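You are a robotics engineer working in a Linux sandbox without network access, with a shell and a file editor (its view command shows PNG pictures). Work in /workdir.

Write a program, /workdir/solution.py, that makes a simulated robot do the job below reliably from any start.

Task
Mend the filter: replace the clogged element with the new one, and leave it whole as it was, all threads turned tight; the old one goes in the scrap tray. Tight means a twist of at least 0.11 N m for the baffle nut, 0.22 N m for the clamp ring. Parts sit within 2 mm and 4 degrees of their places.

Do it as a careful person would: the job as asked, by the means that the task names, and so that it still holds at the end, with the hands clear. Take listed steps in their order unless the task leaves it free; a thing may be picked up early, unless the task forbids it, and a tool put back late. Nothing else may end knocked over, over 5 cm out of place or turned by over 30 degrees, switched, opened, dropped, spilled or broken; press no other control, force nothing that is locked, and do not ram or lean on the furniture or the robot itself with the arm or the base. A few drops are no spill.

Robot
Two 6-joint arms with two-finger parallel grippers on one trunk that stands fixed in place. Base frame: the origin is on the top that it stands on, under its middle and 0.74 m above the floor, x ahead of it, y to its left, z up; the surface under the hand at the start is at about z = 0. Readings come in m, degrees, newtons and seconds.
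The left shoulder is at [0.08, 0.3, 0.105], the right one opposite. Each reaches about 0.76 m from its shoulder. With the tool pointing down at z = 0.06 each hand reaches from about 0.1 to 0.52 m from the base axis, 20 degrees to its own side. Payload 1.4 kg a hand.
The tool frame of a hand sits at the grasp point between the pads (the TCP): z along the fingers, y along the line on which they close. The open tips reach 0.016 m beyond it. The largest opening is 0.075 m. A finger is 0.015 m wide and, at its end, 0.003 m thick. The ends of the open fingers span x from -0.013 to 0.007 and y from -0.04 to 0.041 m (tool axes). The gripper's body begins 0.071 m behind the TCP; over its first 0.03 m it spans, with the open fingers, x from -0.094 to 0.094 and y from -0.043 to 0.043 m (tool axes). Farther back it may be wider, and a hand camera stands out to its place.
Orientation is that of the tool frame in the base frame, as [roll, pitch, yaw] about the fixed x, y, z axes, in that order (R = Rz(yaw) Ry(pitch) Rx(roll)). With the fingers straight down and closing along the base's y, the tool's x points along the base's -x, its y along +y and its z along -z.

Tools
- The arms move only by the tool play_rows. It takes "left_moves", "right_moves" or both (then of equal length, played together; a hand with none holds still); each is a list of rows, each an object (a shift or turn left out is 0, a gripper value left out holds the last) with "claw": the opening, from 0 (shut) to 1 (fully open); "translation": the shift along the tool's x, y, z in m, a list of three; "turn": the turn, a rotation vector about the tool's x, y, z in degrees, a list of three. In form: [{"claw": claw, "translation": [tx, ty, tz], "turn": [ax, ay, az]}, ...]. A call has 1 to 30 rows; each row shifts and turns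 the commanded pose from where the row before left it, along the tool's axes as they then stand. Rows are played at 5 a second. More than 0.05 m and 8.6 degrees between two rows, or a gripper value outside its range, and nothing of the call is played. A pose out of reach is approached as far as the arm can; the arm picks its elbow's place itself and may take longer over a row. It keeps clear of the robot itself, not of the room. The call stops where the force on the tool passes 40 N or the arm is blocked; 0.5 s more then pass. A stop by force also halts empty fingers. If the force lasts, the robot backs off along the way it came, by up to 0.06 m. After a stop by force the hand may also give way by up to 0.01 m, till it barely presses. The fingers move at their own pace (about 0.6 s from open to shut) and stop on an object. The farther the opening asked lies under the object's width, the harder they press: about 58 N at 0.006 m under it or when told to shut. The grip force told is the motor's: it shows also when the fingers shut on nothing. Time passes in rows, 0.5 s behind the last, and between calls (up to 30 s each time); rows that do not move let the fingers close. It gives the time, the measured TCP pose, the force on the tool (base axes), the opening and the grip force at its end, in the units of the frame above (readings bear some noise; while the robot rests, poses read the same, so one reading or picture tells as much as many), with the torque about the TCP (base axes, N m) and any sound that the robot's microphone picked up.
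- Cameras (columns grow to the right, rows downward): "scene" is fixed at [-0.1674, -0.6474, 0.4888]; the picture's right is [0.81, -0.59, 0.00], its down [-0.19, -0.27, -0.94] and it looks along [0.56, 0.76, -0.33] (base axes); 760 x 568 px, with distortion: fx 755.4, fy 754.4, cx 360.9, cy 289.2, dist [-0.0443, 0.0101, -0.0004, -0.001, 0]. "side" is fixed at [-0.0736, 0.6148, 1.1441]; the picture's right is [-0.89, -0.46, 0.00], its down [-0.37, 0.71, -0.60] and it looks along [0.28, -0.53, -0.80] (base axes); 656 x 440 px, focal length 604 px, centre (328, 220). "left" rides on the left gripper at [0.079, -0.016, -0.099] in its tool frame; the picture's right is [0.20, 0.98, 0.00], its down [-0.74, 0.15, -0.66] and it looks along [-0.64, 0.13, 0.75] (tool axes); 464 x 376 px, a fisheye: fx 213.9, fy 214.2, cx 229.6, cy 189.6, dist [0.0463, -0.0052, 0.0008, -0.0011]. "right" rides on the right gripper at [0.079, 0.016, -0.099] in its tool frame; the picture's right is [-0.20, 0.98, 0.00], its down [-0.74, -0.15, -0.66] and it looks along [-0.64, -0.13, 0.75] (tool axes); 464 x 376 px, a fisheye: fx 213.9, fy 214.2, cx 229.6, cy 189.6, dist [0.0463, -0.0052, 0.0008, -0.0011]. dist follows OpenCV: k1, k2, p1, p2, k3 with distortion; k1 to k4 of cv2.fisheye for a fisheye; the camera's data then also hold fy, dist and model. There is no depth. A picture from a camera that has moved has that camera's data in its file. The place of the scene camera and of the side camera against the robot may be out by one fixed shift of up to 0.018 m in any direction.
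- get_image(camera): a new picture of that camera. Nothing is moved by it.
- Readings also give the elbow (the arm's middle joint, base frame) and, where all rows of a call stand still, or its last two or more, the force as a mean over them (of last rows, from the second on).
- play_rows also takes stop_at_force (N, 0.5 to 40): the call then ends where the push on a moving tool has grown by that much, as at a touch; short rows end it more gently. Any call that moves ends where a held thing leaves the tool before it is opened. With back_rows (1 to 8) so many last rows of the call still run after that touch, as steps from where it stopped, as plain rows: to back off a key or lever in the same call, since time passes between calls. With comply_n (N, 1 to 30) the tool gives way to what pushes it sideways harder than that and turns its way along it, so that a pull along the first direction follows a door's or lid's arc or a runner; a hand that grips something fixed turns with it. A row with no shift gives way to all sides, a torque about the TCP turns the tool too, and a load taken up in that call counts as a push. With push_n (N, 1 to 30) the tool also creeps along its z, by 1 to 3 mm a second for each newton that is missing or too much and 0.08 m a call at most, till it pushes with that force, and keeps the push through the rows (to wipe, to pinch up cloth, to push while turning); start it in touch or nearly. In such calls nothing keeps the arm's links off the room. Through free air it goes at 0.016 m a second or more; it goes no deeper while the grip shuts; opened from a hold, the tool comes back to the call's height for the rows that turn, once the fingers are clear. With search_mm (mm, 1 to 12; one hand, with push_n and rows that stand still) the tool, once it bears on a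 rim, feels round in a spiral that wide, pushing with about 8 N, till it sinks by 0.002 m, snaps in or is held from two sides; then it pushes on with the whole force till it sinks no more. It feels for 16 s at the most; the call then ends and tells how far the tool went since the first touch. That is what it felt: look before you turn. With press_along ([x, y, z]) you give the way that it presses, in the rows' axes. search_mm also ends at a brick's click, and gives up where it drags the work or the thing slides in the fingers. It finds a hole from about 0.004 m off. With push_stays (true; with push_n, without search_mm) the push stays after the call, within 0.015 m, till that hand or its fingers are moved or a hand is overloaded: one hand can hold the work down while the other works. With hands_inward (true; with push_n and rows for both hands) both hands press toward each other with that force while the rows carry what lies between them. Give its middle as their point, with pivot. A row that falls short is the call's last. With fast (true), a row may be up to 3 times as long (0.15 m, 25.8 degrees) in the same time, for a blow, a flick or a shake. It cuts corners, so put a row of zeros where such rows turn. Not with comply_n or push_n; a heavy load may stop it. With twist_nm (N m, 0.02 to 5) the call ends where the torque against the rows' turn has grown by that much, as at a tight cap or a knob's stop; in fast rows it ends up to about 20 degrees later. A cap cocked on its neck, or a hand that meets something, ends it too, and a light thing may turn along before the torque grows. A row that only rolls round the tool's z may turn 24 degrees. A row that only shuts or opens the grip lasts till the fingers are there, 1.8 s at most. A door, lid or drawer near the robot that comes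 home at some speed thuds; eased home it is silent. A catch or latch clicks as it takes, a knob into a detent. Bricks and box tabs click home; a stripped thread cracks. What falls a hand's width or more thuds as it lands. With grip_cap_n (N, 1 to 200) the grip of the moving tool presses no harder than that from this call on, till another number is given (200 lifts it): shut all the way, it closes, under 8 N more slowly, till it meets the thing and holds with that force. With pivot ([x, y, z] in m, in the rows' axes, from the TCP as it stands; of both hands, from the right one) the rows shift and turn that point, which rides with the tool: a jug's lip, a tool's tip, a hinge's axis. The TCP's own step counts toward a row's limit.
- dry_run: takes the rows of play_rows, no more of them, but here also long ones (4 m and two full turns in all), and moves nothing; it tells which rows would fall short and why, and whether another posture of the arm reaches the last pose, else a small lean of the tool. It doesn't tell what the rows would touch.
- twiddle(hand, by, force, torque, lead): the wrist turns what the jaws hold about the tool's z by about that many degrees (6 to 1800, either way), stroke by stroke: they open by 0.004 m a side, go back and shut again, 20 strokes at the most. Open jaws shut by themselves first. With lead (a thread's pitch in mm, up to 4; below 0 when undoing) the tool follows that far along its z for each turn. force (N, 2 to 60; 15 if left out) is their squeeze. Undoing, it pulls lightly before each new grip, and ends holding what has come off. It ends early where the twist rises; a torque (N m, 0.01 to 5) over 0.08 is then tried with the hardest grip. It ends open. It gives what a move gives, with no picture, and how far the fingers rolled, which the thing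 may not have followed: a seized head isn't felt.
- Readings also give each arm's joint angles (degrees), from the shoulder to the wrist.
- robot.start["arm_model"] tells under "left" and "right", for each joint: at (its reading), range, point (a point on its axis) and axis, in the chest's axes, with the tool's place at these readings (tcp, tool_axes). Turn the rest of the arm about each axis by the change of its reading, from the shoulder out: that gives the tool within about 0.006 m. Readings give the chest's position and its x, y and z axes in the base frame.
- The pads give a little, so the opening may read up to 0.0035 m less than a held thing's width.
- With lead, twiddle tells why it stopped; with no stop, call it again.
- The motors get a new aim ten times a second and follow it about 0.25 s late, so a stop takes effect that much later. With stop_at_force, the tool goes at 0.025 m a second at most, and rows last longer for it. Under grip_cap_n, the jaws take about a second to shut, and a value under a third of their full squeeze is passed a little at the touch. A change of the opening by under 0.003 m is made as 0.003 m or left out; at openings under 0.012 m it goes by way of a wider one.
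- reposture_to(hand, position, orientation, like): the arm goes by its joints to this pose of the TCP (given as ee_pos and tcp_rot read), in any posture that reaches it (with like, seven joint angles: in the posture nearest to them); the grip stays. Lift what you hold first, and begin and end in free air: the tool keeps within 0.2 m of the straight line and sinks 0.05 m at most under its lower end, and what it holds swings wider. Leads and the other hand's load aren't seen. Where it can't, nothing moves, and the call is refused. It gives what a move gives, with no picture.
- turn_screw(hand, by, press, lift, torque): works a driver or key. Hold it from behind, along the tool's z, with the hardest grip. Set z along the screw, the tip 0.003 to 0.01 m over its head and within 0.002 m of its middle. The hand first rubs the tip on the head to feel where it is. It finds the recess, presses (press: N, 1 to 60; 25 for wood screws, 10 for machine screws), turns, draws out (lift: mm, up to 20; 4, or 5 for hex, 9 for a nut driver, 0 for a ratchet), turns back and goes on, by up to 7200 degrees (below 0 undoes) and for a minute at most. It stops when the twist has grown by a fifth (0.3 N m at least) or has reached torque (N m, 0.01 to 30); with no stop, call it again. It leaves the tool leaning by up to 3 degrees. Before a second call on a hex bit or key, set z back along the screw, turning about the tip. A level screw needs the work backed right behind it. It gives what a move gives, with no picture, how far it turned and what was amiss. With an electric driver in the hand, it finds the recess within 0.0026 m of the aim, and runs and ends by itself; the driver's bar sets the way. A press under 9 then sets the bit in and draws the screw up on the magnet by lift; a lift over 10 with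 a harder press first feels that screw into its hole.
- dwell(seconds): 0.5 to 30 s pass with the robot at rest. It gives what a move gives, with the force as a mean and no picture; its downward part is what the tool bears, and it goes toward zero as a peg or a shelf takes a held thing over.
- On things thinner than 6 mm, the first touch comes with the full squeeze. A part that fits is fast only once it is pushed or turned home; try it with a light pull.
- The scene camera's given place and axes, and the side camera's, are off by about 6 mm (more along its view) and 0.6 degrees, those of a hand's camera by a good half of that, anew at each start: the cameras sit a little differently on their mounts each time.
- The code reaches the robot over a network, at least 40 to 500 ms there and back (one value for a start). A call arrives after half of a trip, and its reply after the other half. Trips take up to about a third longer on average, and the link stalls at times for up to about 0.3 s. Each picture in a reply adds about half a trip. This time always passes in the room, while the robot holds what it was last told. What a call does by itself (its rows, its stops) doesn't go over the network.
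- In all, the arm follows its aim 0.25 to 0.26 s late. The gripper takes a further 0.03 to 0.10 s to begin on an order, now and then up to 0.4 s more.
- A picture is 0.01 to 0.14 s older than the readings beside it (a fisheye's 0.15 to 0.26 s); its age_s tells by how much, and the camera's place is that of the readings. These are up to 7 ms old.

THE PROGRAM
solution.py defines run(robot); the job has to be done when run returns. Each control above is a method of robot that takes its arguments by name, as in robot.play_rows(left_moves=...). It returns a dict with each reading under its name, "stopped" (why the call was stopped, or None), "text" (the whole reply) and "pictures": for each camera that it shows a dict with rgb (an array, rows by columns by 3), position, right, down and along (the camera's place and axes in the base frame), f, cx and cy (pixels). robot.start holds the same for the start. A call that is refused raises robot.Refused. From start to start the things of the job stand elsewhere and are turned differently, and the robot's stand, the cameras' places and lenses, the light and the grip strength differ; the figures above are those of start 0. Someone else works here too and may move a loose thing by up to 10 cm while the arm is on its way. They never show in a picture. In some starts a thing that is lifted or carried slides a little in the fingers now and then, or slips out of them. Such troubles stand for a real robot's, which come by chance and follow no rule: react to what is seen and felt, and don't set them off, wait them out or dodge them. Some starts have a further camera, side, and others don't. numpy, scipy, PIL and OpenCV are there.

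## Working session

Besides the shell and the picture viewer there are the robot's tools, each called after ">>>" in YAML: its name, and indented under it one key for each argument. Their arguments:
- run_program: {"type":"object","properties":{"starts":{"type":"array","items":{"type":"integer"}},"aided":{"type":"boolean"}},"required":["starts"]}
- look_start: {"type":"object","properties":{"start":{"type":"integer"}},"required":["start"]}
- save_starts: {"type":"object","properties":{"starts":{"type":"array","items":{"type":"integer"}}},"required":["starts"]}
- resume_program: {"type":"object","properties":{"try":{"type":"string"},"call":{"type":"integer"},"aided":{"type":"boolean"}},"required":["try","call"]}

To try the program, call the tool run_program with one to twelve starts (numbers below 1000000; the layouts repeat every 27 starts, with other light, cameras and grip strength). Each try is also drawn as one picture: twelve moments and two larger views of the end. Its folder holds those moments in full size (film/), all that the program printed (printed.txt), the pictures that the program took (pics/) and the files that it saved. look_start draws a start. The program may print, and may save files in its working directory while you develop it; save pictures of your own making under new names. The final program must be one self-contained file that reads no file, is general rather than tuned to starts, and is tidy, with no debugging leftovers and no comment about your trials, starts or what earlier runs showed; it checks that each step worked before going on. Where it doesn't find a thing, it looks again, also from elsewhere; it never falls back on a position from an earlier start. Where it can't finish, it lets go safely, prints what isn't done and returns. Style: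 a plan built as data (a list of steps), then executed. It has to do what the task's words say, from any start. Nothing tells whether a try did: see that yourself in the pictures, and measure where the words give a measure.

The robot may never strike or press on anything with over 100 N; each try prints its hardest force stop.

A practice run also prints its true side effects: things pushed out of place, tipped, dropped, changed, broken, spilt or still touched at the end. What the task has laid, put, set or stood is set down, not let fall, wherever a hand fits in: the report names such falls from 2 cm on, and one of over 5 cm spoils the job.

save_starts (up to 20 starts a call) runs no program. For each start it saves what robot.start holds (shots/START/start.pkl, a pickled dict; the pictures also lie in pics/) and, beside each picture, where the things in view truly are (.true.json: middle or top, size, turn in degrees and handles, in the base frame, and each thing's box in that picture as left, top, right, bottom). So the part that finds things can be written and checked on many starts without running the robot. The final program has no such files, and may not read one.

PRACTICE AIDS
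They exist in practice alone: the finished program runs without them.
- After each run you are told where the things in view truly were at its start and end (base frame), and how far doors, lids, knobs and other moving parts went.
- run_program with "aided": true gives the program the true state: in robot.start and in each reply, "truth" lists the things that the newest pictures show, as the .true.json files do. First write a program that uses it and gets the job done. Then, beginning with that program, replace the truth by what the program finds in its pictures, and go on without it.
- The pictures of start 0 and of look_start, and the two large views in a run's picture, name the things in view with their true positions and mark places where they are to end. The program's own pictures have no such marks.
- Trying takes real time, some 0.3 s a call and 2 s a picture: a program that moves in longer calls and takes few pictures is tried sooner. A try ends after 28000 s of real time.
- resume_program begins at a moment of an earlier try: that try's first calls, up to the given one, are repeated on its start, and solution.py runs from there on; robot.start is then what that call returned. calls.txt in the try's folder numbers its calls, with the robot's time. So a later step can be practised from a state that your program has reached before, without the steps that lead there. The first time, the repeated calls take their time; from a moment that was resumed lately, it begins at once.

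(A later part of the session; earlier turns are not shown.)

```bash
cd /workdir && cat src/20_view.py src/25_things.py
```

```text
class View:
    """A hand camera's picture with its lens, its place (t, R), and the solids of the hand and its load that block it."""

    def __init__(self, picture):
        self.rgb = np.asarray(picture["rgb"], np.float32)
        self.focal = np.array([picture["f"], picture.get("fy", picture["f"])])
        self.centre = np.array([picture["cx"], picture["cy"]])
        self.k = np.asarray(picture["dist"], float)
        self.t = np.array(picture["position"], float)
        axes = np.array([picture["right"], picture["down"], picture["along"]]).T
        self.R = Rotation.from_matrix(axes).as_matrix()
        height, width = self.rgb.shape[:2]
        rows, columns = np.mgrid[:height, :width]
        self.lit = np.hypot(columns - self.centre[0], rows - self.centre[1]) < 0.51 * width
        self.rgb *= WOOD / self.wood_colour()
        self.hand, self.load, self.images = [], [], {}

    def stand(self, frame):
        move = frame @ Frame(self.t, self.R).inverse()
        self.hand, self.load = ([move.place(solid) for solid in solids] for solids in (self.hand, self.load))
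        self.t, self.R = frame.p, frame.R

    def wood_colour(self):
        """The bench fills most of the upper picture: its colour sets balance and exposure."""
        half = self.rgb.shape[0] // 2
        pixels = self.rgb[:half:3, ::3][self.lit[:half:3, ::3]]
        warmth = (pixels[:, 0] - pixels[:, 2]) / (pixels.sum(1) + 1)
        bench = (warmth > 0.04) & (warmth < 0.3) & (pixels[:, 1] > 0.65 * pixels[:, 0]) & (pixels[:, 1] > 50)
        return np.median(pixels[bench], 0) if bench.sum() > 200 else WOOD

    def likeness(self, measure):
        if measure not in self.images:
            self.images[measure] = measure(cv2.GaussianBlur(self.rgb, (0, 0), 0.8)).astype(np.float32) * self.lit
        return self.images[measure]

    def bend(self, angle):
        a = angle * angle
        return 1 + a * (self.k[0] + a * (self.k[1] + a * (self.k[2] + a * self.k[3])))

    def lens(self, local):
        radius = np.hypot(local[..., 0], local[..., 1]) + 1e-12
        angle = np.arctan2(radius, local[..., 2])
        return local[..., :2] * (angle * self.bend(angle) / radius)[..., None] * self.focal + self.centre

    def pixels(self, points):
        return self.lens((np.asarray(points) - self.t) @ self.R)

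    def rays(self, pixels):
        flat = (np.asarray(pixels, float) - self.centre) / self.focal
        bent = np.linalg.norm(flat, axis=-1) + 1e-12
        angle = bent
        for _ in range(6):
            angle = bent / self.bend(angle)
        local = np.concatenate([flat * (np.sin(angle) / bent)[..., None], np.cos(angle)[..., None]], -1)
        return local @ self.R.T

    def on_level(self, pixels, z):
        """Where the pixels' rays meet the level z."""
        rays = self.rays(pixels)
        return self.t + rays * ((z - self.t[2]) / np.minimum(rays[..., 2], -1e-3))[..., None]

    def sample(self, image, pixels):
        at = [pixels[..., 1], pixels[..., 0]]
        if image.ndim == 2:
            return map_coordinates(image, at, order=1)
        return np.stack([map_coordinates(image[..., c], at, order=1) for c in range(3)], -1)

    def shows(self, pixels):
        return self.sample(self.lit.astype(np.float32), pixels) > 0.99

    def facing(self, points):
        """A flat projection about the points' middle, in which straight lines stay straight."""
        along = unit(points.mean(0) - self.t)
        right = unit(np.cross(self.R[:, 1], along))
        frame = np.c_[right, np.cross(along, right), along]

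        def project(p):
            local = (p - self.t) @ frame
            return local[..., :2] / np.maximum(local[..., 2:], 1e-4)
        return project

    def outline(self, points, spacing=2.5):
        """Points along the silhouette of a convex solid, and the outward normals in the picture."""
        corners = points[ConvexHull(self.facing(points)(points)).vertices]
        loop = np.vstack([corners, corners[:1]])
        run = np.r_[0, np.cumsum(np.linalg.norm(np.diff(self.pixels(loop), axis=0), axis=1))]
        count = max(12, int(run[-1] / spacing))
        marks = (np.arange(count) + 0.5) * run[-1] / count
        at, ahead, behind = (np.stack([np.interp(marks + s, run, loop[:, c], period=run[-1]) for c in range(3)], 1)
                             for s in (0, 1, -1))
        tangent = unit(self.pixels(ahead) - self.pixels(behind))
        return at, np.c_[tangent[:, 1], -tangent[:, 0]]

    def covered(self, points, solids, margin=0.0):
        """Which points lie within the silhouette of one of these convex solids (margin in radians)."""
        hidden = np.zeros(len(points), bool)
        for solid in solids:
            project = self.facing(solid)
            sides = ConvexHull(project(solid)).equations
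            hidden |= (project(points) @ sides[:, :2].T + sides[:, 2]).max(1) < margin
        return hidden

    def edges(self, signal, pixels, normals, reach):
        """Along each normal, the steepest fall of a signal or change of colour, and the colours on both sides."""
        steps = np.arange(-reach - 4, reach + 4.1, 0.5)
        lines = pixels[:, None] + steps[:, None] * normals[:, None]
        across = np.c_[-normals[:, 1], normals[:, 0]][:, None]
        profile = sum(self.sample(signal, lines + s * across) for s in (-0.8, 0, 0.8)) / 3
        slope = gaussian_filter1d(profile, 1.8, axis=1, order=1)
        fall = -slope if signal.ndim == 2 else np.linalg.norm(slope, axis=-1)
        best = (fall * np.exp(-0.5 * (steps / (1.2 * reach)) ** 2))[:, 8:-8].argmax(1) + 8
        row = np.arange(len(best))
        for _ in range(2):
            best = np.clip(best + np.argmax([fall[row, best + d] for d in (-1, 0, 1)], 0) - 1, 6, len(steps) - 7)
        before, peak, after = (fall[row, best + d] for d in (-1, 0, 1))
        offset = steps[best] + 0.25 * np.clip((after - before) / np.maximum(2 * peak - before - after, 1e-6), -2, 2)
        found = pixels + offset[:, None] * normals
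        inner, outer = (self.sample(self.rgb, found + s * normals) for s in (-2.5, 2.5))
        sound = (peak > 0) & (peak >= before) & (peak >= after) & self.shows(found + 3 * normals) & self.shows(found - 3 * normals)
        return found, inner, outer, sound


def warmth(rgb):
    return (rgb[..., 0] - rgb[..., 2]) / (rgb.sum(-1) + 15)


def is_wood(rgb):
    return (warmth(rgb) > 0.08) & (warmth(rgb) < 0.29) & (rgb[..., 1] > 0.66 * rgb[..., 0]) & (rgb[..., 0] > 60)


def is_blue(rgb):
    return (warmth(rgb) < -0.2) & (rgb[..., 2] > 1.3 * rgb[..., 1]) & (rgb[..., 2] > 45)


def align(residual, start, spread, scale=0.6, rounds=6):
    """Robust fit of pixel residuals under a prior about zero: the result and its information matrix."""
    x = np.array(start, float)
    prior = np.diag(1 / np.square(spread))
    for _ in range(rounds):
        error, slope = jacobian(residual, x, 1e-2)
        weight = 1 / (1 + (error / scale) ** 2) / max(scale, 0.6) ** 2
        information = slope.T @ (slope * weight[:, None])
        x -= np.linalg.solve(information + prior, slope.T @ (weight * error) + prior @ x)
    return x, information, residual(x)


def fit_camera(view, seek, reaches, spread):
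    """Move the camera till known edges fit the picture: (its frame, the fit's information) or None.

    seek(reach) gives the edges as points, their normals in the picture and the pixels where they were found.
    The six unknowns are a shift in mm and a turn in quarter degrees.
    """
    start, x = Frame(view.t, view.R), np.zeros(6)
    try:
        for reach in reaches:
            points, normals, found = seek(reach)
            if len(points) < 30:
                return None

            def residual(x):
                return ((view.lens(nudged(start, x).local(points)) - found) * normals).sum(1)

            x, information, error = align(residual, x, spread, max(0.4, reach / 5))
            view.stand(nudged(start, x))
    finally:
        view.stand(start)
    return (nudged(start, x), information) if (np.abs(error) < 0.8).sum() > max(30, 0.7 * len(error)) else None


def nudged(frame, x):
    return Frame(frame.p + x[:3] * MM, turn(x[3:] / 4) @ frame.R)


def gap(measured, expected):
    """The nudge that takes one frame to the other."""
    return np.r_[(measured.p - expected.p) / MM, 4 * turn_of(measured.R @ expected.R.T)]


def fit_plate(view, site, reaches):
    plate = site.place(PLATE)
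    blockers = view.hand + view.load + [site.place(solid) for solid in HEAD_SOLIDS]
    signal = view.rgb[..., 2] - view.rgb[..., 0]

    def seek(reach):
        points, normals = view.outline(plate)
        found, inner, outer, good = view.edges(signal, view.pixels(points), normals, reach)
        good &= is_wood(outer) & (warmth(inner) < 0.06) & ~is_blue(inner) & ~view.covered(points, blockers, 0.015)
        return points[good], normals[good], found[good]

    return fit_camera(view, seek, reaches, [25] * 6)


def fit_fingers(view, opening):
    """The camera's frame in the tool's, from the finger tips against the bench. The view stands in the tool's frame."""
    def tips(spacing):
        points, normals = (np.vstack(x) for x in zip(*(view.outline(f, spacing) for f in fingers(FINGER, opening))))
        return points[points[:, 2] > -8 * MM], normals[points[:, 2] > -8 * MM]

    def seek(reach):
        points, normals = tips(1.2)
        found, inner, outer, good = view.edges(-view.rgb[..., 0], view.pixels(points), normals, reach)
        good &= is_wood(outer) & (inner[:, 0] < 0.75 * outer[:, 0])
        return points[good], normals[good], found[good]

    points, normals = tips(2.0)
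    shifts = box(*[np.arange(-15, 15.1, 1.5)] * 3) * MM
    pixels = view.lens((points - view.t - shifts[:, None]) @ view.R)
    bench = np.clip(cv2.GaussianBlur(view.rgb[..., 0] - 0.5 * view.rgb[..., 2], (0, 0), 0.8), 20, 90)
    contrast = (view.sample(bench, pixels + 2 * normals) - view.sample(bench, pixels - 2 * normals)).mean(1)
    view.t = view.t + shifts[contrast.argmax()]
    return fit_camera(view, seek, (3, 2), [10, 10, 10, 0.3, 0.3, 0.3])


def search_plate(view, near, yaws):
    """The frame of the grey rectangle on the bench round a point, or None."""
    edge = np.vstack([box([-50, 50], np.linspace(-70, 70, 15), [0]), box(np.linspace(-45, 45, 10), [-75, 75], [0])]) * MM
    outward = np.where(np.abs(edge) > [49 * MM, 74 * MM, 1], np.sign(edge), 0) * 5 * MM
    shifts = box(*[np.arange(-24, 24.1, 3)] * 2, [0]) * MM + [near[0], near[1], 3 * MM]
    wood, grey = (cv2.GaussianBlur(mask.astype(np.float32), (0, 0), 1.2) for mask in
                  (is_wood(view.rgb) & view.lit, (warmth(view.rgb) < 0.06) & ~is_blue(view.rgb) & view.lit))
    best = 0.0, None
    for yaw in yaws:
        outer, inner = (view.pixels((edge + s * outward) @ about_z(yaw).T + shifts[:, None]) for s in (1, -1))
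        score = (view.sample(wood, outer) * view.sample(grey, inner)).mean(1)
        if score.max() > best[0]:
            best = score.max(), Frame(shifts[score.argmax()] * [1, 1, 0], about_z(yaw))
    return best[1] if best[0] > 0.4 else None


def blobs(mask, least):
    """The pixels of each connected patch, largest first."""
    count, labels, stats, _ = cv2.connectedComponentsWithStats(mask.astype(np.uint8))
    order = sorted(range(1, count), key=lambda k: -stats[k, cv2.CC_STAT_AREA])
    return [np.argwhere(labels == k)[:, ::-1].astype(float) for k in order if stats[k, cv2.CC_STAT_AREA] >= least]


def ramp(value, zero, full):
    return np.clip((value - zero) / (full - zero), 0, 1)


def blueness(rgb):
    return ramp(warmth(rgb), 0.05, -0.25)


def brassiness(rgb):
    return ramp(warmth(rgb), 0.21, 0.33) * ramp(rgb[..., 1] / (rgb[..., 0] + 1), 0.4, 0.5) * ramp(rgb[..., 0], 25, 50)


def shiny_brassiness(rgb):
    """Brass, with the highlight that runs between its coloured flanks."""
    return cv2.morphologyEx(brassiness(rgb), cv2.MORPH_CLOSE, np.ones((9, 9)))


def whiteness(rgb):
    return ramp(np.abs(warmth(rgb) - 0.02), 0.13, 0.05) * ramp(rgb.min(-1), 50, 170)


def blackness(rgb):
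    return ramp(rgb[..., 0], 120, 65) * ramp(np.abs(rgb[..., 0] - rgb[..., 2]), 45, 22)


def brightness(rgb):
    return rgb.mean(-1)


def haziness(rgb):
    return ramp(warmth(rgb), 0.19, 0.07)


def is_red(rgb):
    return (rgb[..., 0] > 2.1 * rgb[..., 1]) & (rgb[..., 0] > 2 * rgb[..., 2]) & (rgb[..., 0] > 45)


class Look:
    """How a convex round thing shows: its profile, its likeness to a colour, and the mix of colours that falls at its edge.

    veil is the profile of another thing that may stand before it; softness tells how much wider than usual its edge is.
    """

    def __init__(self, profile, likeness, tint=None, veil=None, softness=1):
        self.points, self.likeness, self.tint, self.softness = lathe(profile, 36) * MM, likeness, tint, softness
        self.middle = (self.points.min(0) + self.points.max(0)) / 2
        self.veils = [lathe(veil, 18) * MM] if veil else []

    def outline(self, view, frame, spacing):
        """The points and normals of its outline that are in sight, and the number that they are weighed against."""
        points, normals = view.outline(frame.place(self.points), spacing)
        bare = ~view.covered(points, view.hand + [frame.place(veil) for veil in self.veils], 0.01)
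        return points[bare], normals[bare], max(bare.sum(), 0.4 * len(bare))

    def contrast(self, view, frame, shifts=np.zeros((1, 3))):
        """For each shift, how much more like its colour the picture is inside its outline than outside."""
        points, normals, count = self.outline(view, frame, 4)
        pixels, image = view.pixels(points + shifts[:, None]), view.likeness(self.likeness)
        step = 2.5 * self.softness * normals
        return (view.sample(image, pixels - step) - view.sample(image, pixels + step)).sum(1) / count

    def seek(self, view, frame, reach):
        """Its outline's points (in its own frame), their normals and where they are found."""
        signal = view.rgb if self.tint is None else view.rgb @ np.float32(self.tint)
        points, normals, count = self.outline(view, frame, 1.5)
        found, inner, outer, good = view.edges(signal, view.pixels(points), normals, reach)
        good &= np.linalg.norm(inner - outer, axis=1) > 14 / self.softness
        return frame.local(points[good]), normals[good] / self.softness, found[good], [count]


class Face(Look):
    """The end of a round thing that is turned to the camera. It stays clear where the side is lost in shade."""

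    def __init__(self, radius, half, likeness, tint):
        super().__init__([(radius, -0.2), (radius, 0.2)], likeness, tint)
        self.half = half * MM

    def outline(self, view, frame, spacing):
        axis = frame.R[:, 2]
        return super().outline(view, frame.shifted(np.sign((view.t - frame.p) @ axis) * self.half * axis), spacing)


def contrast(views, looks, frame, shifts=np.zeros((1, 3))):
    return np.mean([look.contrast(view, frame, shifts) for view in views for look in looks], 0)


def shift_looks(views, looks, guess, reach):
    """Slide a thing level by up to so many mm to where its colours show best."""
    shifts = box(*[np.linspace(-reach, reach, 17)] * 2, [0]) * MM
    return guess.shifted(shifts[contrast(views, looks, guess, shifts).argmax()])


def fit_looks(views, looks, guess, spread, reaches, axes=np.eye(3)):
    """Nudge a thing along and about these axes (mm, degrees) till its outlines fit: its frame and the share that fits."""
    def placed(x):
        return guess.shifted(axes @ x[:3] * MM).turned(axes @ x[3:])

    def residual(x):
        frame = placed(x)
        return np.concatenate([((view.pixels(frame.place(own)) - found) * normals).sum(1) for view, own, normals, found, _ in edges])

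    x = np.zeros(6)
    for reach in reaches:
        edges = [(view, *map(np.concatenate, zip(*(look.seek(view, placed(x), reach) for look in looks)))) for view in views]
        if len(residual(x)) < 12:
            return guess, 0.0
        x, _, error = align(residual, x, np.maximum(spread, 1e-3), max(0.5, reach / 4))
    return placed(x), (np.abs(error) < 1.2).sum() / sum(counts.sum() for *_, counts in edges)


def best_fit(views, looks, guesses, spread, reaches, axes=np.eye(3)):
    """The best fit from several guesses, of which the earlier are the likelier."""
    fits = [fit_looks(views, looks, guess, spread, reaches, axes) for guess in guesses]
    return fits[np.argmax([share - 0.02 * rank for rank, (_, share) in enumerate(fits)])]


def ring_look(middle):
    """The ring with its middle at this height, and the bowl that may stand in it."""
    return Look([(29, middle - 9.5), (29.3, middle + 7), (27.5, middle + 9.5)], blueness, [-1, 0, 1],
                [(22, middle + 8), (22, middle + 70)])


COOL = [-0.61, 0, 1]
DRAIN = Look([(5.8, 33.4), (5.8, 41.4)], shiny_brassiness, None, [(2.8, 41.5), (2.8, 47)])
GLASS = Look([(21, -46), (20.5, 10), (19.8, 20), (17.5, 27), (10, 32.5)], haziness, None, [(6.5, 33), (6.5, 47)], 2)
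IN_RING, IN_HANGING_RING = [DRAIN, ring_look(-37)], [DRAIN, ring_look(-41)]


class Part:
    """A round part of the filter. Lengths are given in mm, about its middle and along its axis.

    looks: how it shows on the bench, the most telling look first; near: against the filter, if that differs.
    tiers: (radius, bottom, top) of the cylinders that make it. heights, on the filter: where it is free of all else,
    each place that it has to feel its way past, and its own place. width, rise, force, leans: how it is gripped when
    it stands; spots: where along it, when it lies.
    """

    def __init__(self, name, looks, tiers, heights, width, rise, force, leans, spots=(0,), near=None):
        self.name, self.looks, self.near, self.force, self.leans = name, looks, near or looks, force, leans
        self.clear, *self.stages, self.home = np.array(heights) * MM
        self.width, self.rise, self.spots = width * MM, rise * MM, np.array(spots) * MM
        self.shapes = [((0, 0, (bottom + top) / 2), (radius, (top - bottom) / 2)) for radius, bottom, top in tiers]
        self.points = lathe([(r, z) for r, bottom, top in tiers for z in np.linspace(bottom, top, 3)], 12) * MM
        self.half = self.points[:, 2].max()
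        self.opening, self.slide = min(self.width + 20 * MM, OPEN), 0.6 * self.half

    def releases(self, now):
        """The tilts at which to let go of it, best first, when it has this tilt now. From a small one it drops upright."""
        tipping = np.degrees(np.arctan2(self.points[:, 0].max(), self.half))
        small = [tilt for tilt in (0, 10, 20, 35) if min(now - 82, 5) < tilt < 0.56 * tipping]
        return [0] if now < UPRIGHT else small + [tilt for tilt in (90, 102, 180) if tilt < now + 45]

    def rests_at(self, tilt):
        """The height of its middle when it touches the bench at this tilt."""
        return -(self.points @ turn([0, tilt, 0]).T)[:, 2].min() if tilt else self.half


def element(name, radius, likeness, tint):
    return Part(name, [Look([(radius, -17.7), (radius, 17.7)], likeness, tint)], [(14, -18, 18)],
                (126, 113, 72, 72), 27.5, 7, 15, (15, 25, 5, 35), (0, 6, -6))


RING = Part("clamp ring", [ring_look(0)], [(29.3, -10, 10)], (162, 125, 63, 57), 58, 8, 25, (-18, -22))
BOWL = Part("bowl", [DRAIN, GLASS], [(29.3, -51, -31), (21.5, -31, 24), (17.5, 24, 31), (6, 31, 47)],
            (166, 146, 98, 98), 43, 2, 35, (14, 20, 8, 28), (12, 20, 2, -10, -22), near=[DRAIN])
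NUT_PROFILE = [(15.6, -7.2), (15.1, 6)]
NUT = Part("baffle nut", [Look(NUT_PROFILE, whiteness, COOL), Face(15.3, 6.7, whiteness, None)], [(16, -7.5, 7.5)],
           (115, 103.5, 97.5), 31, 11, 20, (4, 10), near=[Look(NUT_PROFILE, whiteness)])
OLD = element("clogged element", 13.9, blackness, [-1, 0, 0])
NEW = element("new element", 13.7, brassiness, [1, 0, -1.64])


def patches(view, look):
    """The middles of the patches of a look's colour that could be it, going by their size."""
    middles, mask = [], np.uint8(view.likeness(look.likeness) > 0.6)
    for pixels in blobs(mask, 12)[:25] + blobs(cv2.morphologyEx(mask, cv2.MORPH_OPEN, np.ones((6, 6))), 12)[:25]:
        corners = cv2.convexHull(np.float32(pixels))[:, 0]
        middle = (corners.min(0) + corners.max(0)) / 2
        point = view.on_level(middle, 0.03)
        if norm(point) < 0.8 and not view.covered(point[None], view.hand)[0]:
            whole = cv2.contourArea(np.float32(view.pixels(view.outline(look.points - look.middle + point)[0])))
            if 0.25 < cv2.contourArea(corners) / whole < 5 and all(norm(middle - before) > 3 for before in middles):
                middles.append(middle)
    return middles


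def meeting_points(views, look):
    """Points at which patches of a look's colour meet from two or more views."""
    sights = [[(view.t, view.rays(pixel)) for pixel in patches(view, look)] for view in views]
    points = []
    for first, second in combinations(sights, 2):
        for (a, u), (b, v) in product(first, second):
            s, t = np.linalg.lstsq(np.c_[u, -v], b - a, rcond=None)[0]
            point = (a + s * u + b + t * v) / 2
            if norm(a + s * u - b - t * v) < 0.012 and -0.01 < point[2] < 0.17 and all(norm(point - p) > 0.005 for p in points):
                points.append(point)
    return points


def in_sight(views, point, solids):
    """The views in which neither the hand nor one of these solids hides a point."""
    return [view for view in views if view.shows(view.pixels(point[None]))[0] and not view.covered(point[None], view.hand)[0]
            and all(solid.distance(np.linspace(point, view.t, 60)).min() > 0 for solid in solids)]


def turns_at(tilts):
    return [about_z(yaw) @ turn([0, tilt, 0]) for tilt in tilts
            for yaw in np.linspace(0, 360, int(24 * np.sin(np.radians(tilt))) + 1, endpoint=False)]


def match(views, looks, frames, shifts, spread):
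    """The best fit of a part that starts from one of these frames and shifts: its frame and its merit."""
    scores, best = np.array([contrast(views, looks, frame, shifts) for frame in frames]), (None, 0.0)
    for k in np.argsort(-scores.max(1))[:3]:
        if scores[k].max() > 0.2:
            frame, share = fit_looks(views, looks, frames[k].shifted(shifts[scores[k].argmax()]), spread, (4, 3, 2))
            contrasts = [contrast([view], looks, frame)[0] for view in views]
            if share > 0.5 and min(contrasts) > 0.15:
                best = max(best, (frame, share + np.mean(contrasts) + 0.05 * len(views)), key=lambda fit: fit[1])
    return best


def resting_fits(views, part, solids, ways):
    """Fits of a part that stands or lies level, at each patch of its colour. Each way is a tilt and how it then shows."""
    look, shifts = part.looks[0], box(*[np.arange(-12, 13, 3)] * 2, [0]) * MM
    sights = [(view, pixel) for view in views for pixel in patches(view, look)]
    for tilt, looks in ways:
        points, turns = [], turns_at([tilt])
        for view, pixel in sights:
            point = view.on_level(pixel, part.rests_at(tilt) + (turns[0] @ look.middle)[2] + 1 * MM)
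            if all(norm(point - before) > 0.008 for before in points) and (seeing := in_sight(views, point, solids)):
                points.append(point)
                frames = [Frame(point - R @ look.middle, R) for R in turns]
                frame, merit = match(seeing, looks, frames, shifts, (4, 4, 2, 0, 0, 10))
                yield frame, merit + (0.25 if tilt else 0.3)


def leaning_fits(views, part, solids):
    """Fits of a part that lies anyhow, at each point where patches of its colour meet."""
    look, shifts = part.looks[0], box(*[(-3, 0, 3)] * 3) * MM
    for point in meeting_points(views, look):
        if len(seeing := in_sight(views, point, solids)) > 1:
            frames = [Frame(point - R @ look.middle, R) for R in turns_at(range(0, 91, 15))]
            yield match(seeing, part.looks, frames, shifts, (4, 4, 4, 10, 10, 10))


def toppled_fit(views, ring):
    """The fit of the bowl that lies through the ring on edge, or leans in the ring that lies flat, with its drain hidden.

    Each way to rest is a tilt, and how many mm towards the dome from the bowl's middle the ring then is.
    """
    looks, rests = (([GLASS], [(135, 12), (128, 8)]) if abs(ring.R[2, 2]) > 0.8 else
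                    (BOWL.looks, [(100, -36), (102, -25), (104, -15), (108, -6), (116, 3)]))
    frames = [Frame(ring.p * [1, 1, 0] + about_z(yaw) @ [-along * MM, 0, BOWL.rests_at(tilt)], about_z(yaw) @ turn([0, tilt, 0]))
              for tilt, along in rests for yaw in range(0, 360, 10)]
    frame, merit = match(views, looks, frames, box(*[np.arange(-6, 7, 3)] * 2, [0]) * MM, (4, 4, 2, 4, 4, 6))
    return frame, merit + 0.35


def find_pose(views, part, solids, ring=None):
    """The frame and the merit of the best fit of a part that lies among these solids. Resting level is preferred.

    ring is the frame of the ring that the bowl is likely to be in.
    """
    if ring:
        fits = [*resting_fits(views, part, solids, [(0, IN_RING), (0, part.looks)])]
        fits += [toppled_fit(seeing, ring)] if len(seeing := in_sight(views, ring.p, solids)) > 1 else []
    else:
        fits = [*resting_fits(views, part, solids, [(0, part.looks), (90, part.looks)]), *leaning_fits(views, part, solids)]
    fits = [(frame, merit) for frame, merit in fits
            if frame and all(solid.distance(frame.place(part.points)).min() > -0.012 for solid in solids)]
    frame, merit = max(fits, key=lambda fit: fit[1], default=(None, 0.0))
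    return right_way_round(in_sight(views, frame.p, solids), frame) if frame and part is NUT else frame, merit


def hole_depth(view, face):
    """How much darker the middle of one of the nut's faces is than the rest of it."""
    shade = view.likeness(brightness)
    middle, rest = (view.sample(shade, view.pixels(face.place(lathe([(r, 0) for r in radii], 16) * MM)))
                    for radii in ((0, 1.5, 3, 4.5), (7, 9)))
    return 1 - middle.min() / max(np.percentile(rest, 25), 1)


def right_way_round(views, frame):
    """The nut's frame, turned so that the face with the hole is its underside."""
    votes = 0.0
    for view in views:
        facing = unit(view.t - frame.p) @ frame.R[:, 2]
        if abs(facing) > 0.35:
            depth = hole_depth(view, frame @ Frame(np.sign(facing) * NUT.half * UP))
            votes += facing * np.clip(0.09 - depth, -0.2, 0.05)
    return frame.facing(votes * frame.R[:, 2])


def find_plate(view):
    """The filter's plate, from the blue ring that stands on it, or None."""
    for pixels in blobs(is_blue(view.rgb) & view.lit, 60)[:3]:
        near = view.on_level((pixels.min(0) + pixels.max(0)) / 2, RING.home)
        site = search_plate(view, near, range(-90, 90, 3)) if norm(near) < 0.7 else None
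        if site is not None:
            return site
    return None


def find_tray(view, known=None):
    """The tray's frame, and the share of it that the picture shows."""
    red = is_red(view.rgb) & view.lit
    middles = [view.on_level(pixels.mean(0), 0.02) for pixels in blobs(red, 200)]
    middles = [middle for middle in middles if norm(middle) < 0.7]
    if not middles:
        return None, 0.0
    cell, steps = 2.5 * MM, np.arange(-64, 65)
    grid = box(steps * cell, steps * cell, [0])
    votes = []
    for z in (0.003, 0.029):
        points = grid + [middles[0][0], middles[0][1], z]
        pixels = view.pixels(points)
        shown = view.shows(pixels) & ~view.covered(points, view.hand + view.load, 0.02)
        votes.append(shown * np.sign(view.sample(red.astype(np.float32), pixels) - 0.5))
    votes = np.min(votes, 0).reshape(len(steps), -1).astype(np.float32)
    pull = 0 if known is None else 0.3 * np.linalg.norm((points - known.p)[:, :2], axis=1).reshape(votes.shape)
    best = 0.0, None
    for yaw in range(-90, 90, 3):
        inside = (np.abs(grid @ about_z(yaw))[:, :2] < [0.065, 0.05]).all(1).reshape(votes.shape).astype(np.float32)
        score = cv2.filter2D(votes, -1, inside / inside.sum(), borderType=cv2.BORDER_CONSTANT) - pull
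        if score.max() > best[0]:
            best = float(score.max()), Frame(points[score.argmax()] * [1, 1, 0], about_z(yaw))
    return best[1], best[0]
```

```bash
cd /workdir && cat src/30_arm.py src/40_bench.py
```

```text
JOINTS = [0, 1, 3, 4, 5, 6]
FRICTION = np.array([0.41, 0.93, 0.88, 0.63, 0.77, 0.86])
DROOP = np.array([0.0, -0.27, -0.21, 0.0, 0.0, 0.0])
SAG = np.array([0.0, 0.11, 0.22, 0.45, 0.0, 0.0])
BACKLASH = np.array([0.1, 0.03, 0.03, 0.05, 0.1, 0.15])
SLOP = np.array([0.07, 0.05, 0.05, 0.13, 0.13, 0.15])
# The arm's errors: joint zeros (6), sag of the three pitch joints (3), base shift (3), camera mount (6), backlash (6).
ERROR_SPREAD = np.r_[4, 1.5, 1.5, 3, 3, 3, 0.05, 0.08, 0.2, 15, 15, 1.0, 5, 5, 5, 1.5, 1.5, 1.5, [0.08] * 6]


class Trouble(Exception):
    """A step can't go on as it is."""


class Dropped(Trouble):
    """The held part has left the fingers."""


class Chain:
    """The arm as its motors read it."""

    def __init__(self, start, side):
        model, chest = start["arm_model"][side], np.array(start["chest position"])
        self.home = np.array(model["at"])[JOINTS]
        self.range = np.array(model["range"])[JOINTS]
        self.points = np.array(model["point"])[JOINTS] + chest
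        self.axes = unit(np.array(model["axis"])[JOINTS])
        self.tool = Frame(np.array(model["tcp"]) + chest, Rotation.from_matrix(np.array(model["tool_axes"]).T).as_matrix())

    def links(self, q):
        R, t, axes, points = np.eye(3), np.zeros(3), [], []
        for axis, point, angle in zip(self.axes, self.points, q - self.home):
            axes.append(R @ axis)
            points.append(R @ point + t)
            R = R @ turn(axis * angle)
            t = points[-1] - R @ point
        return Frame(t, R) @ self.tool, np.array(axes), np.array(points)

    def pose(self, q):
        return self.links(q)[0]

    def solve(self, frame, seed):
        q = np.array(seed, float)
        for _ in range(30):
            tool, axes, points = self.links(q)
            miss = np.r_[frame.p - tool.p, np.radians(turn_of(frame.R @ tool.R.T))]
            if norm(miss) < 2e-5:
                return q
            slope = np.vstack([np.cross(axes, tool.p - points).T, axes.T])
            step = np.degrees(np.linalg.solve(slope.T @ slope + 1e-6 * np.eye(6), slope.T @ miss))
            q += step / max(1, np.abs(step).max() / 25)
        return None

    def allows(self, q, margin):
        return q is not None and bool(np.all(q > self.range[:, 0] + margin) and np.all(q < self.range[:, 1] - margin))

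    def weight(self, q):
        """Gravity's rough torque on each joint."""
        tool, axes, points = self.links(q)
        masses = np.array([0, 1.2, 1.0, 0.5, 0, 0.9])
        middles = np.array([points[0], points[1:3].mean(0), points[2:4].mean(0), points[4], points[4],
                            tool.place([-0.04, 0, -0.12])])
        mass, moment = np.cumsum(masses[::-1])[::-1], np.cumsum((masses[:, None] * middles)[::-1], 0)[::-1]
        return (np.cross(moment - mass[:, None] * points, -9.8 * UP) * axes).sum(1)


class Arm:
    """One arm, calibrated by its camera. All frames that it takes and gives are true ones."""

    def __init__(self, robot, side):
        self.robot, self.side = robot, side
        self.chain = Chain(robot.start, side)
        self.inward = -np.sign(self.chain.points[0, 1])
        self.errors, self.slop = np.zeros(len(ERROR_SPREAD)), np.zeros(6)
        self.band, self.droop = FRICTION.copy(), DROOP.copy()
        self.fixes, self.finger_fixes = [], []
        self.motors, self.flank = self.chain.home, np.zeros(6)
        self.command, self.aim_known, self.played, self.hold = None, False, 0, None
        self.read(robot.start)
        first = View(robot.start["pictures"][side])
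        self.built_mount = self.chain.pose(self.motors).inverse() @ Frame(first.t, first.R)
        self.note_fingers(first)
        self.resting = self.reach(self.stance(self.around(0.2, -35, 0.19), 12))

    def read(self, reply):
        self.reply = reply
        told = Frame(reply[self.side + "_ee_pos"],
                     Rotation.from_euler("xyz", reply[self.side + "_tcp_rot"], degrees=True).as_matrix())
        angles = np.array(reply[self.side + "_joint angles"])[JOINTS]
        exact = self.chain.solve(told, angles)
        self.track(angles if exact is None else exact)
        self.opening = reply[self.side + "_opening"]
        if self.hold and ("left the tool" in (reply["stopped"] or "") or self.opening < self.hold.width - 8 * MM):
            part, self.hold, self.aim_known = self.hold.part, None, False
            raise Dropped("the %s slipped out of the fingers" % part.name)
        return reply

    def track(self, motors):
        """Follow which flank of its gear each joint lies on (-1 to 1)."""
        self.flank = np.clip(self.flank + (motors - self.motors) / 0.15, -1, 1)
        self.motors = motors

    @property
    def shoulder(self):
        return (self.chain.points[0] + self.errors[9:12] * MM) * [1, 1, 0]

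    @property
    def backlash(self):
        return BACKLASH + self.errors[18:]

    @property
    def q(self):
        return self.motors - self.backlash * self.flank

    # Calibration

    def bent(self, q, errors, weight=None):
        weight = self.chain.weight(q) if weight is None else weight
        return q + errors[:6] + (SAG + np.r_[0, errors[6:9], 0, 0]) * weight

    def skeleton(self, q):
        """The tool's true frame and the true places of the joints."""
        tool, _, points = self.chain.links(self.bent(q, self.errors) + self.slop)
        return tool.shifted(self.errors[9:12] * MM), points + self.errors[9:12] * MM

    def pose(self, q=None):
        return self.skeleton(self.q if q is None else q)[0]

    def mount(self, errors=None):
        return nudged(self.built_mount, (self.errors if errors is None else errors)[12:18])

    def joints(self, frame, seed=None):
        """The readings at which the tool truly has this frame, or None."""
        seed = self.q if seed is None else seed
        true = self.chain.solve(frame.shifted(-self.errors[9:12] * MM), self.bent(seed, self.errors))
        if true is None:
            return None
        q = true - self.errors[:6]
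        for _ in range(2):
            q = q + true - self.slop - self.bent(q, self.errors)
        return q

    def note_fingers(self, view):
        stood = Frame(view.t, view.R)
        view.stand(self.built_mount)
        fix = fit_fingers(view, self.opening)
        view.stand(stood)
        if fix:
            self.finger_fixes.append(fix)
            self.calibrate()

    def camera_slope(self, q):
        """How the camera is nudged by a degree at each joint."""
        tool, axes, points = self.chain.links(self.bent(q, self.errors))
        return np.vstack([np.cross(axes, tool.place(self.mount().p) - points).T * np.radians(1) / MM, 4 * axes.T])

    def note_fix(self, camera, information):
        """Take a measured camera frame into the arm's model; what it leaves is the gears' present slop."""
        slope = self.camera_slope(self.q) * SLOP
        own = np.linalg.inv(4 * information + 1e-4 * np.eye(6)) + 0.15 ** 2 * np.eye(6)
        trust = np.linalg.inv(own + slope @ slope.T)
        self.fixes.append((self.motors, self.flank, self.chain.weight(self.q), camera, np.linalg.cholesky(trust).T))
        self.slop = np.zeros(6)
        self.calibrate()
        self.slop = SLOP * (slope.T @ trust @ gap(camera, self.pose() @ self.mount()))

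    def calibrate(self):
        def residual(errors):
            mount = self.mount(errors)
            parts = [errors / ERROR_SPREAD]
            for camera, information in self.finger_fixes:
                parts.append(np.linalg.cholesky(information + 1e-6 * np.eye(6)).T @ gap(camera, mount))
            for motors, flank, weight, camera, root in self.fixes:
                q = motors - (BACKLASH + errors[18:]) * flank
                tool = self.chain.pose(self.bent(q, errors, weight)).shifted(errors[9:12] * MM)
                parts.append(root @ gap(camera, tool @ mount))
            return np.concatenate(parts)

        for _ in range(3 if len(self.fixes) < 6 else 1):
            error, slope = jacobian(residual, self.errors, 1e-3)
            self.errors = self.errors - np.linalg.lstsq(slope, error, rcond=None)[0]

    def look(self):
        self.read(self.robot.dwell(seconds=0.5))
        view = View(self.robot.get_image(camera=self.side)["pictures"][self.side])
        tool = self.pose()
        view.stand(tool @ self.mount())
        view.hand = [tool.place(solid) for solid in fingers(FINGER_BULK, self.opening) + [PALM]]
        view.load = [(tool @ self.hold.frame).place(self.hold.part.points)] if self.hold else []
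        return view

    # Motion

    def relax(self):
        """Aim the motors at where the arm is, so that the aim is known and nothing is strained."""
        command = self.motors + self.droop
        aim = self.chain.pose(command)
        try:
            self.read(self.robot.reposture_to(
                hand=self.side, position=aim.p.tolist(), like=np.insert(command, 2, 0).tolist(),
                orientation=Rotation.from_matrix(aim.R).as_euler("xyz", degrees=True).tolist()))
            self.command, self.aim_known, self.played = command, True, 0
        except self.robot.Refused:
            self.command = self.command if self.aim_known else command

    def rows(self, commands):
        rows, last = [], self.command
        for command in commands:
            before, after = self.chain.pose(last), self.chain.pose(command)
            count = int(max(norm(after.p - before.p) / 0.045, norm(turn_of(after.R @ before.R.T)) / 8.3)) + 1
            for k in range(1, count + 1):
                after = self.chain.pose(last + (command - last) * k / count)
                step = before.inverse() @ after
                rows.append(({"translation": step.p.tolist(), "turn": turn_of(step.R).tolist()}, last + (command - last) * k / count))
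                before = after
            last = command
        return rows

    def lead(self, path):
        """The aims that take the joints through these readings, each led by its friction.

        Also gives the way that each joint goes last, and where it turns to go that way.
        """
        if not self.aim_known:
            self.relax()
        commands, command, at, way, turned = [], self.command, self.q, np.zeros(6), self.motors
        for q in path:
            moves = np.abs(q - at) > 0.08
            turned = np.where(moves & (np.sign(q - at) == -way), at + way * self.backlash, turned)
            way = np.where(moves, np.sign(q - at), way)
            command = np.where(moves, q + way * (self.band + self.backlash) + self.droop, command)
            command = np.clip(command, self.chain.range[:, 0] + 0.8, self.chain.range[:, 1] - 0.8)
            at = np.where(moves, q, at)
            commands.append(command)
        return commands, way, turned

    def follow(self, path, free=True):
        """Take the joints through these readings. A free move, which touches nothing, comes to rest and teaches the friction."""
        if free and self.played > 80:
            self.relax()
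        commands, way, turned = self.lead(path)
        start, flank, rows = self.motors, self.flank, self.rows(commands + commands[-1:] * (3 if free else 1))
        self.played += len(rows)
        for k in range(0, len(rows), 30):
            self.command = rows[k:k + 30][-1][1]
            reply = self.read(self.robot.play_rows(**{self.side + "_moves": [row for row, _ in rows[k:k + 30]]}))
            if reply["stopped"] or "out of reach" in reply["text"]:
                self.aim_known = False
                raise Trouble("the %s arm was held up (%s)" % (self.side, reply["stopped"] or "out of reach"))
        self.flank = np.clip(np.clip(flank + (turned - start) / 0.15, -1, 1) + (self.motors - turned) / 0.15, -1, 1)
        if free and self.aim_known:
            if np.abs(self.q - path[-1]).max() > 3:
                self.aim_known = False
                raise Trouble("the %s arm fell short of its aim" % self.side)
            surprise = np.clip(self.command - self.motors - way * self.band - self.droop, -0.8, 0.8)
            surprise *= way * (self.motors - turned) > 0.5
            self.droop += 0.2 * surprise
            self.band = np.clip(self.band + 0.12 * way * surprise, 0.6 * FRICTION, 1.8 * FRICTION)

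    def may_follow(self, path):
        """Ask the robot whether it would keep clear of itself on this path."""
        commands = self.lead(path)[0]
        marks = np.unique(np.linspace(0, len(path) - 1, 28).round().astype(int))
        frames = [self.chain.pose(q) for q in [self.command] + [commands[k] for k in marks]]
        steps = [before.inverse() @ after for before, after in zip(frames, frames[1:])]
        rows = [{"translation": step.p.tolist(), "turn": turn_of(step.R).tolist()} for step in steps]
        return "every row is in reach" in self.robot.dry_run(**{self.side + "_moves": rows})["text"]

    def reach(self, frame, seed=None, margin=2.0):
        """The readings for a frame, with the elbow up and so far within the joints' ranges, or None."""
        if seed is None:
            heading = bearing(frame.p - self.shoulder)
            roll = wrap(heading - bearing(np.cross(frame.R[:, 1], UP)))
            seed = np.array([heading * self.inward, 25, 85, 60, 90, roll * self.inward])
        q = self.joints(frame, seed)
        return q if self.chain.allows(q, margin) else None

    def reaches(self, frames):
        """The readings for each of these frames, or None if one is out of reach."""
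        path = []
        for frame in frames:
            path.append(self.reach(frame))
            if path[-1] is None:
                return None
        return path

    def path_through(self, frames):
        path, q = [], self.q
        for frame in frames:
            q = self.reach(frame, q, 0.5)
            if q is None:
                raise Trouble("a pose is out of the %s arm's reach" % self.side)
            path.append(q)
        return path

    def line(self, goal, step=0.006, free=True):
        here = self.pose()
        count = int(max(norm(goal.p - here.p) / step, norm(turn_of(goal.R @ here.R.T)) / 6)) + 1
        self.follow(self.path_through([here.toward(goal, k / count) for k in range(1, count + 1)]), free)

    def settle(self, goal, within=0.7 * MM):
        """Trim till the tool rests on the goal."""
        for _ in range(4):
            if norm(self.pose().p - goal.p) < within and norm(turn_of(self.pose().R @ goal.R.T)) < 1:
                break
            self.line(goal)

    def claw(self, opening, force=40):
        row = {"claw": float(np.clip(opening / OPEN, 0, 1))}
        self.read(self.robot.play_rows(**{self.side + "_moves": [row]}, grip_cap_n=force))

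    def stance(self, point, lean=0.0, roll=0.0, offset=(0, 0, 0)):
        """The tool's frame when its own point at this offset lies on a point of the room.

        The fingers point down, lean away from the shoulder, and the whole is then rolled about the upright.
        """
        R = about_z(bearing(point - self.shoulder) + roll) @ turn([0, -lean, 0]) @ TOOL_DOWN
        return Frame(point - R @ offset, R)

    def around(self, radius, heading, z):
        """A point so far from the shoulder, at a heading counted towards the other arm."""
        return self.shoulder + about_z(heading * self.inward) @ [radius, 0, z]


def finger_balls():
    """Spheres (x, y, z, radius) that fill the finger on the +y side of a shut gripper."""
    balls = []
    for z in (14.5, 8, 1, -7, -15, -24, -34, -45, -56):
        back, thick = np.interp(-z, [-16, 24, 62], [-5.6, -38, -84]), np.interp(-z, [-16, 24, 62], [3, 9, 22])
        balls += [[x, thick / 2, z, thick / 2] for x in np.linspace(back + thick / 3, 7 - thick / 3, int(2.5 - back / 12))]
    return np.array(balls) * MM


FINGER_BALLS = finger_balls()
HAND_BALLS = np.vstack([np.c_[box(np.linspace(-84, 2, 6), np.linspace(-55, 55, 7), [-73, -88]), [11] * 84],
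                        [[-44, 0, -120, 40], [-44, 0, -155, 40], [15, 0, -122, 14], [45, 0, -115, 14]]]) * MM


class Solid:
    """A box of these half sizes, or a cylinder about z of this radius and half height."""

    def __init__(self, frame, *half):
        self.frame, self.half = frame, np.array(half, float)

    def distance(self, points):
        local = self.frame.local(points)
        if len(self.half) == 2:
            local = np.stack([np.hypot(local[..., 0], local[..., 1]), local[..., 2]], -1)
        out = np.abs(local) - self.half
        return np.linalg.norm(np.maximum(out, 0), axis=-1) + np.minimum(out.max(-1), 0)

    def corners(self):
        if len(self.half) == 2:
            return self.frame.place(lathe([(self.half[0], s * self.half[1]) for s in (-1, 1)], 16))
        return self.frame.place(box(*[(-h, h) for h in self.half]))


def solids_on(frame, shapes):
    """Solids from (middle, half sizes) in mm, in a frame."""
    return [Solid(frame @ Frame(np.array(middle) * MM), *np.array(half) * MM) for middle, half in shapes]


def from_line(points, start, end):
    share = np.clip((points - start) @ (end - start) / norm(end - start) ** 2, 0, 1)
    return np.linalg.norm(points - start - share[..., None] * (end - start), axis=-1)


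def hand_balls(arm, opening):
    """Spheres that fill the hand, in the tool's frame."""
    camera = [np.r_[arm.built_mount.p + [5 * MM, 0, -7 * MM], 22 * MM]]
    return np.vstack([(FINGER_BALLS + [0, opening / 2, 0, 0]) * [1, side, 1, 1] for side in (-1, 1)] + [HAND_BALLS, camera])


def between(start, goal):
    count = int(np.abs((goal - start) / [3.5, 3.5, 3.5, 5, 5, 6]).max()) + 1
    return [start + (goal - start) * k / count for k in range(1, count + 1)]


def ladder(arm, q, top):
    """Readings on the way straight up. The hand leans out where it can't reach otherwise."""
    tool, path = arm.pose(q), [q]
    across = np.cross(unit((tool.p - arm.shoulder) * [1, 1, 0]), UP)
    while tool.p[2] < top:
        for tilt in range(0, 13, 3):
            above = tool.shifted(0.012 * UP).turned(tilt * across)
            q = arm.reach(above, path[-1])
            if q is not None:
                break
        else:
            break
        tool = above
        path.append(q)
    return path


class Hold:
    """A part in the fingers: its middle in the tool's frame, and the tool's lean at which it has the tilt wanted.

    A part that is held by its ends lies along the line on which the fingers close.
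    """

    def __init__(self, part, middle, lean, tilt=0.0, by_ends=False):
        self.part, self.middle, self.lean, self.tilt = part, middle, lean, tilt
        self.width = 2 * part.half if by_ends else part.width
        self.opening = min(self.width + 20 * MM, OPEN)
        self.frame = Frame(middle, turn([90, 0, 0]) if by_ends else (turn([0, -lean - tilt, 0]) @ TOOL_DOWN).T)

    def stance(self, arm, point, roll):
        return arm.stance(point, self.lean, roll, self.middle)


def hold_of(part, tool, frame, tilt=0.0):
    axis, middle = frame.R[:, 2] @ tool.R, tool.local(frame.p) * [1, 0, 1]
    if abs(axis[1]) > 0.7:
        return Hold(part, middle, 15, 90, by_ends=True)
    angle = float(np.degrees(np.arctan2(-axis[0], -axis[2])))
    holds = [Hold(part, middle, wrap(angle + end - way * tilt), way * tilt)
             for way in (1, -1) for end in ((0, 180) if part in (OLD, NEW) else (0,))]
    return min(holds, key=lambda hold: abs(hold.lean))


HEAD = [((0, 0, 24), (33, 31, 21)), ((0, 0, 23), (11, 64, 11)), ((0, 0, 51), (25, 6)), ((0, 0, 79), (4, 22))]
WHOLE_FILTER = [((0, 0, 95), (30, 52))]
LEAFLET_STAND = [((335, 0, 51), (120, 232, 51))]
TRAY_WALLS = [((s * 64, 0, 15), (2, 50, 15)) for s in (-1, 1)] + [((0, s * 49, 15), (65, 2, 15)) for s in (-1, 1)]
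TRUNK_FOOT = [((-90, 0, 22), (56, 22)), ((-90, 0, 65), (46, 22))]
MARGIN = 12 * MM


class Bench:
    """What is known of the bench: the filter's site, the tray, and the frame of each part that isn't held."""

    def __init__(self, arms):
        self.arms, self.site, self.tray, self.places = arms, None, None, {}

    def axis(self, z):
        return self.site.p + z * UP

    def between_shoulders(self):
        return np.mean([arm.shoulder for arm in self.arms], 0)

    def is_lost(self, part):
        return part not in self.places and not any(arm.hold and arm.hold.part is part for arm in self.arms)

    def floors(self):
        plate = solids_on(self.site, [((0, 0, 1.5), (50, 75, 1.5))]) if self.site else []
        return plate + (solids_on(self.tray, [((0, 0, 2), (65, 50, 2))]) if self.tray else [])

    def things(self, skip=()):
        """The solids that are known to stand on the bench."""
        solids = solids_on(Frame(self.between_shoulders()), TRUNK_FOOT)
        solids += [Solid(Frame(arm.shoulder + 0.06 * UP), 0.045, 0.06) for arm in self.arms]
        if self.site:
            solids += solids_on(self.site, HEAD + LEAFLET_STAND)
            solids.append(Solid(self.site @ Frame([0.326, 0, 0.234], turn([0, 36, 0])), 0.012, 0.215, 0.17))
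        if self.tray:
            solids += solids_on(self.tray, TRAY_WALLS)
        return solids + [solid for part, frame in self.places.items() if part not in skip for solid in solids_on(frame, part.shapes)]

    def solids(self, skip=()):
        """The solids to keep clear of: a part that is lost may be on the filter."""
        unsure = self.site and any(self.is_lost(part) for part in (BOWL, NUT, OLD, NEW))
        return self.things(skip) + (solids_on(self.site, WHOLE_FILTER) if unsure else [])

    def gaps(self, arm, path, opening, hold=None, skip=(), slide=0.0):
        """At each reading of a path, the arm's least gap to the things about it, and to what they stand on.

        The other arm is taken to be at rest, and the held part may have slid so far down in the fingers.
        """
        own = hand_balls(arm, opening)
        if hold:
            load, down = hold.frame.place(hold.part.points), -UP @ arm.pose(path[0]).R
            own = np.vstack([own, np.c_[np.vstack([load, load + slide * down]), np.zeros(2 * len(load))]])
        trunk = self.between_shoulders() + [[-0.09, 0, 0], [-0.16, 0, 0.4]]
        other = self.arms[arm is self.arms[0]]
        far_tool, far = other.skeleton(other.resting)
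        bars = [(*trunk, 0.048), (far[1], far[2], 0.05), (far[2], far[3], 0.05), (far[3], far_tool.place([-0.02, 0, -0.05]), 0.11)]
        balls, selves = [], []
        for q in path:
            tool, joints = arm.skeleton(q)
            hand = tool.place(own[:, :3])
            selves.append(min((from_line(hand, *ends) - own[:, 3]).min() for ends in ((arm.shoulder, joints[1]), joints[1:3])))
            balls.append(np.vstack([hand, np.linspace(joints[2], joints[3], 6), joints[4]]))
        balls, radii = np.array(balls), np.r_[own[:, 3], [0.04] * 7]
        things = [solid.distance(balls) for solid in self.solids(skip)] + [from_line(balls, a, b) - r for a, b, r in bars]
        floors = [solid.distance(balls) for solid in self.floors()] + [balls[..., 2]]
        return (np.minimum((np.min(things, 0) - radii).min(1), np.array(selves) - 0.048),
                (np.min(floors, 0) - radii - 7 * MM * (radii > 6 * MM)).min(1))

    def way_up(self, arm, q, opening, top=0.25):
        """Readings on the way straight up, as far as it is clear."""
        rungs = ladder(arm, q, top)
        things = self.gaps(arm, rungs, opening, arm.hold)[0]
        blocked = np.flatnonzero(things < min(things[0], 4 * MM) - 2 * MM)
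        return rungs[:blocked[0]] if len(blocked) else rungs

    def route(self, arm, goal, opening):
        """The lowest clear path to these readings: up, across and down. None if there is none."""
        def is_clear(path, slide, cramped):
            """A path may begin and end in a cramped place, if it leads straight out of it."""
            gaps = np.min(self.gaps(arm, path, opening, arm.hold, slide=slide), 0)
            rise = 2 * MM * np.arange(-1, len(path) - 1) if cramped else np.full(len(path), np.inf)
            return np.all(gaps > np.minimum(MARGIN, np.minimum(gaps[0] + rise, gaps[-1] + rise[::-1])))

        up, down = (self.way_up(arm, q, opening) for q in (arm.q, goal))
        heights = [[arm.pose(q).p[2] for q in rungs] for rungs in (up, down)]
        levels = np.arange(min(heights[0][0], heights[1][0]), 0.26, 0.012)
        rungs = sorted({tuple(min(np.searchsorted(h, z), len(h) - 1) for h in heights) for z in levels} or {(0, 0)})
        tucked = [arm.reach(arm.stance(arm.around(0.22, heading, 0.22), 20)) for heading in np.linspace(arm.q[0], goal[0], 3)]
        for slide, cramped in ([(arm.hold.part.slide, False)] if arm.hold else []) + [(0, False), (0, True)]:
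            for vias, (i, j) in product(([], tucked[1:2], tucked[::2]), rungs):
                marks = [q for q in [up[i], *vias, down[j]] if q is not None]
                across = [up[i]] + [q for a, b in zip(marks, marks[1:]) for q in between(a, b)]
                if is_clear(across, slide, cramped):
                    return up[1:i + 1] + across + down[j::-1]
        return None
```

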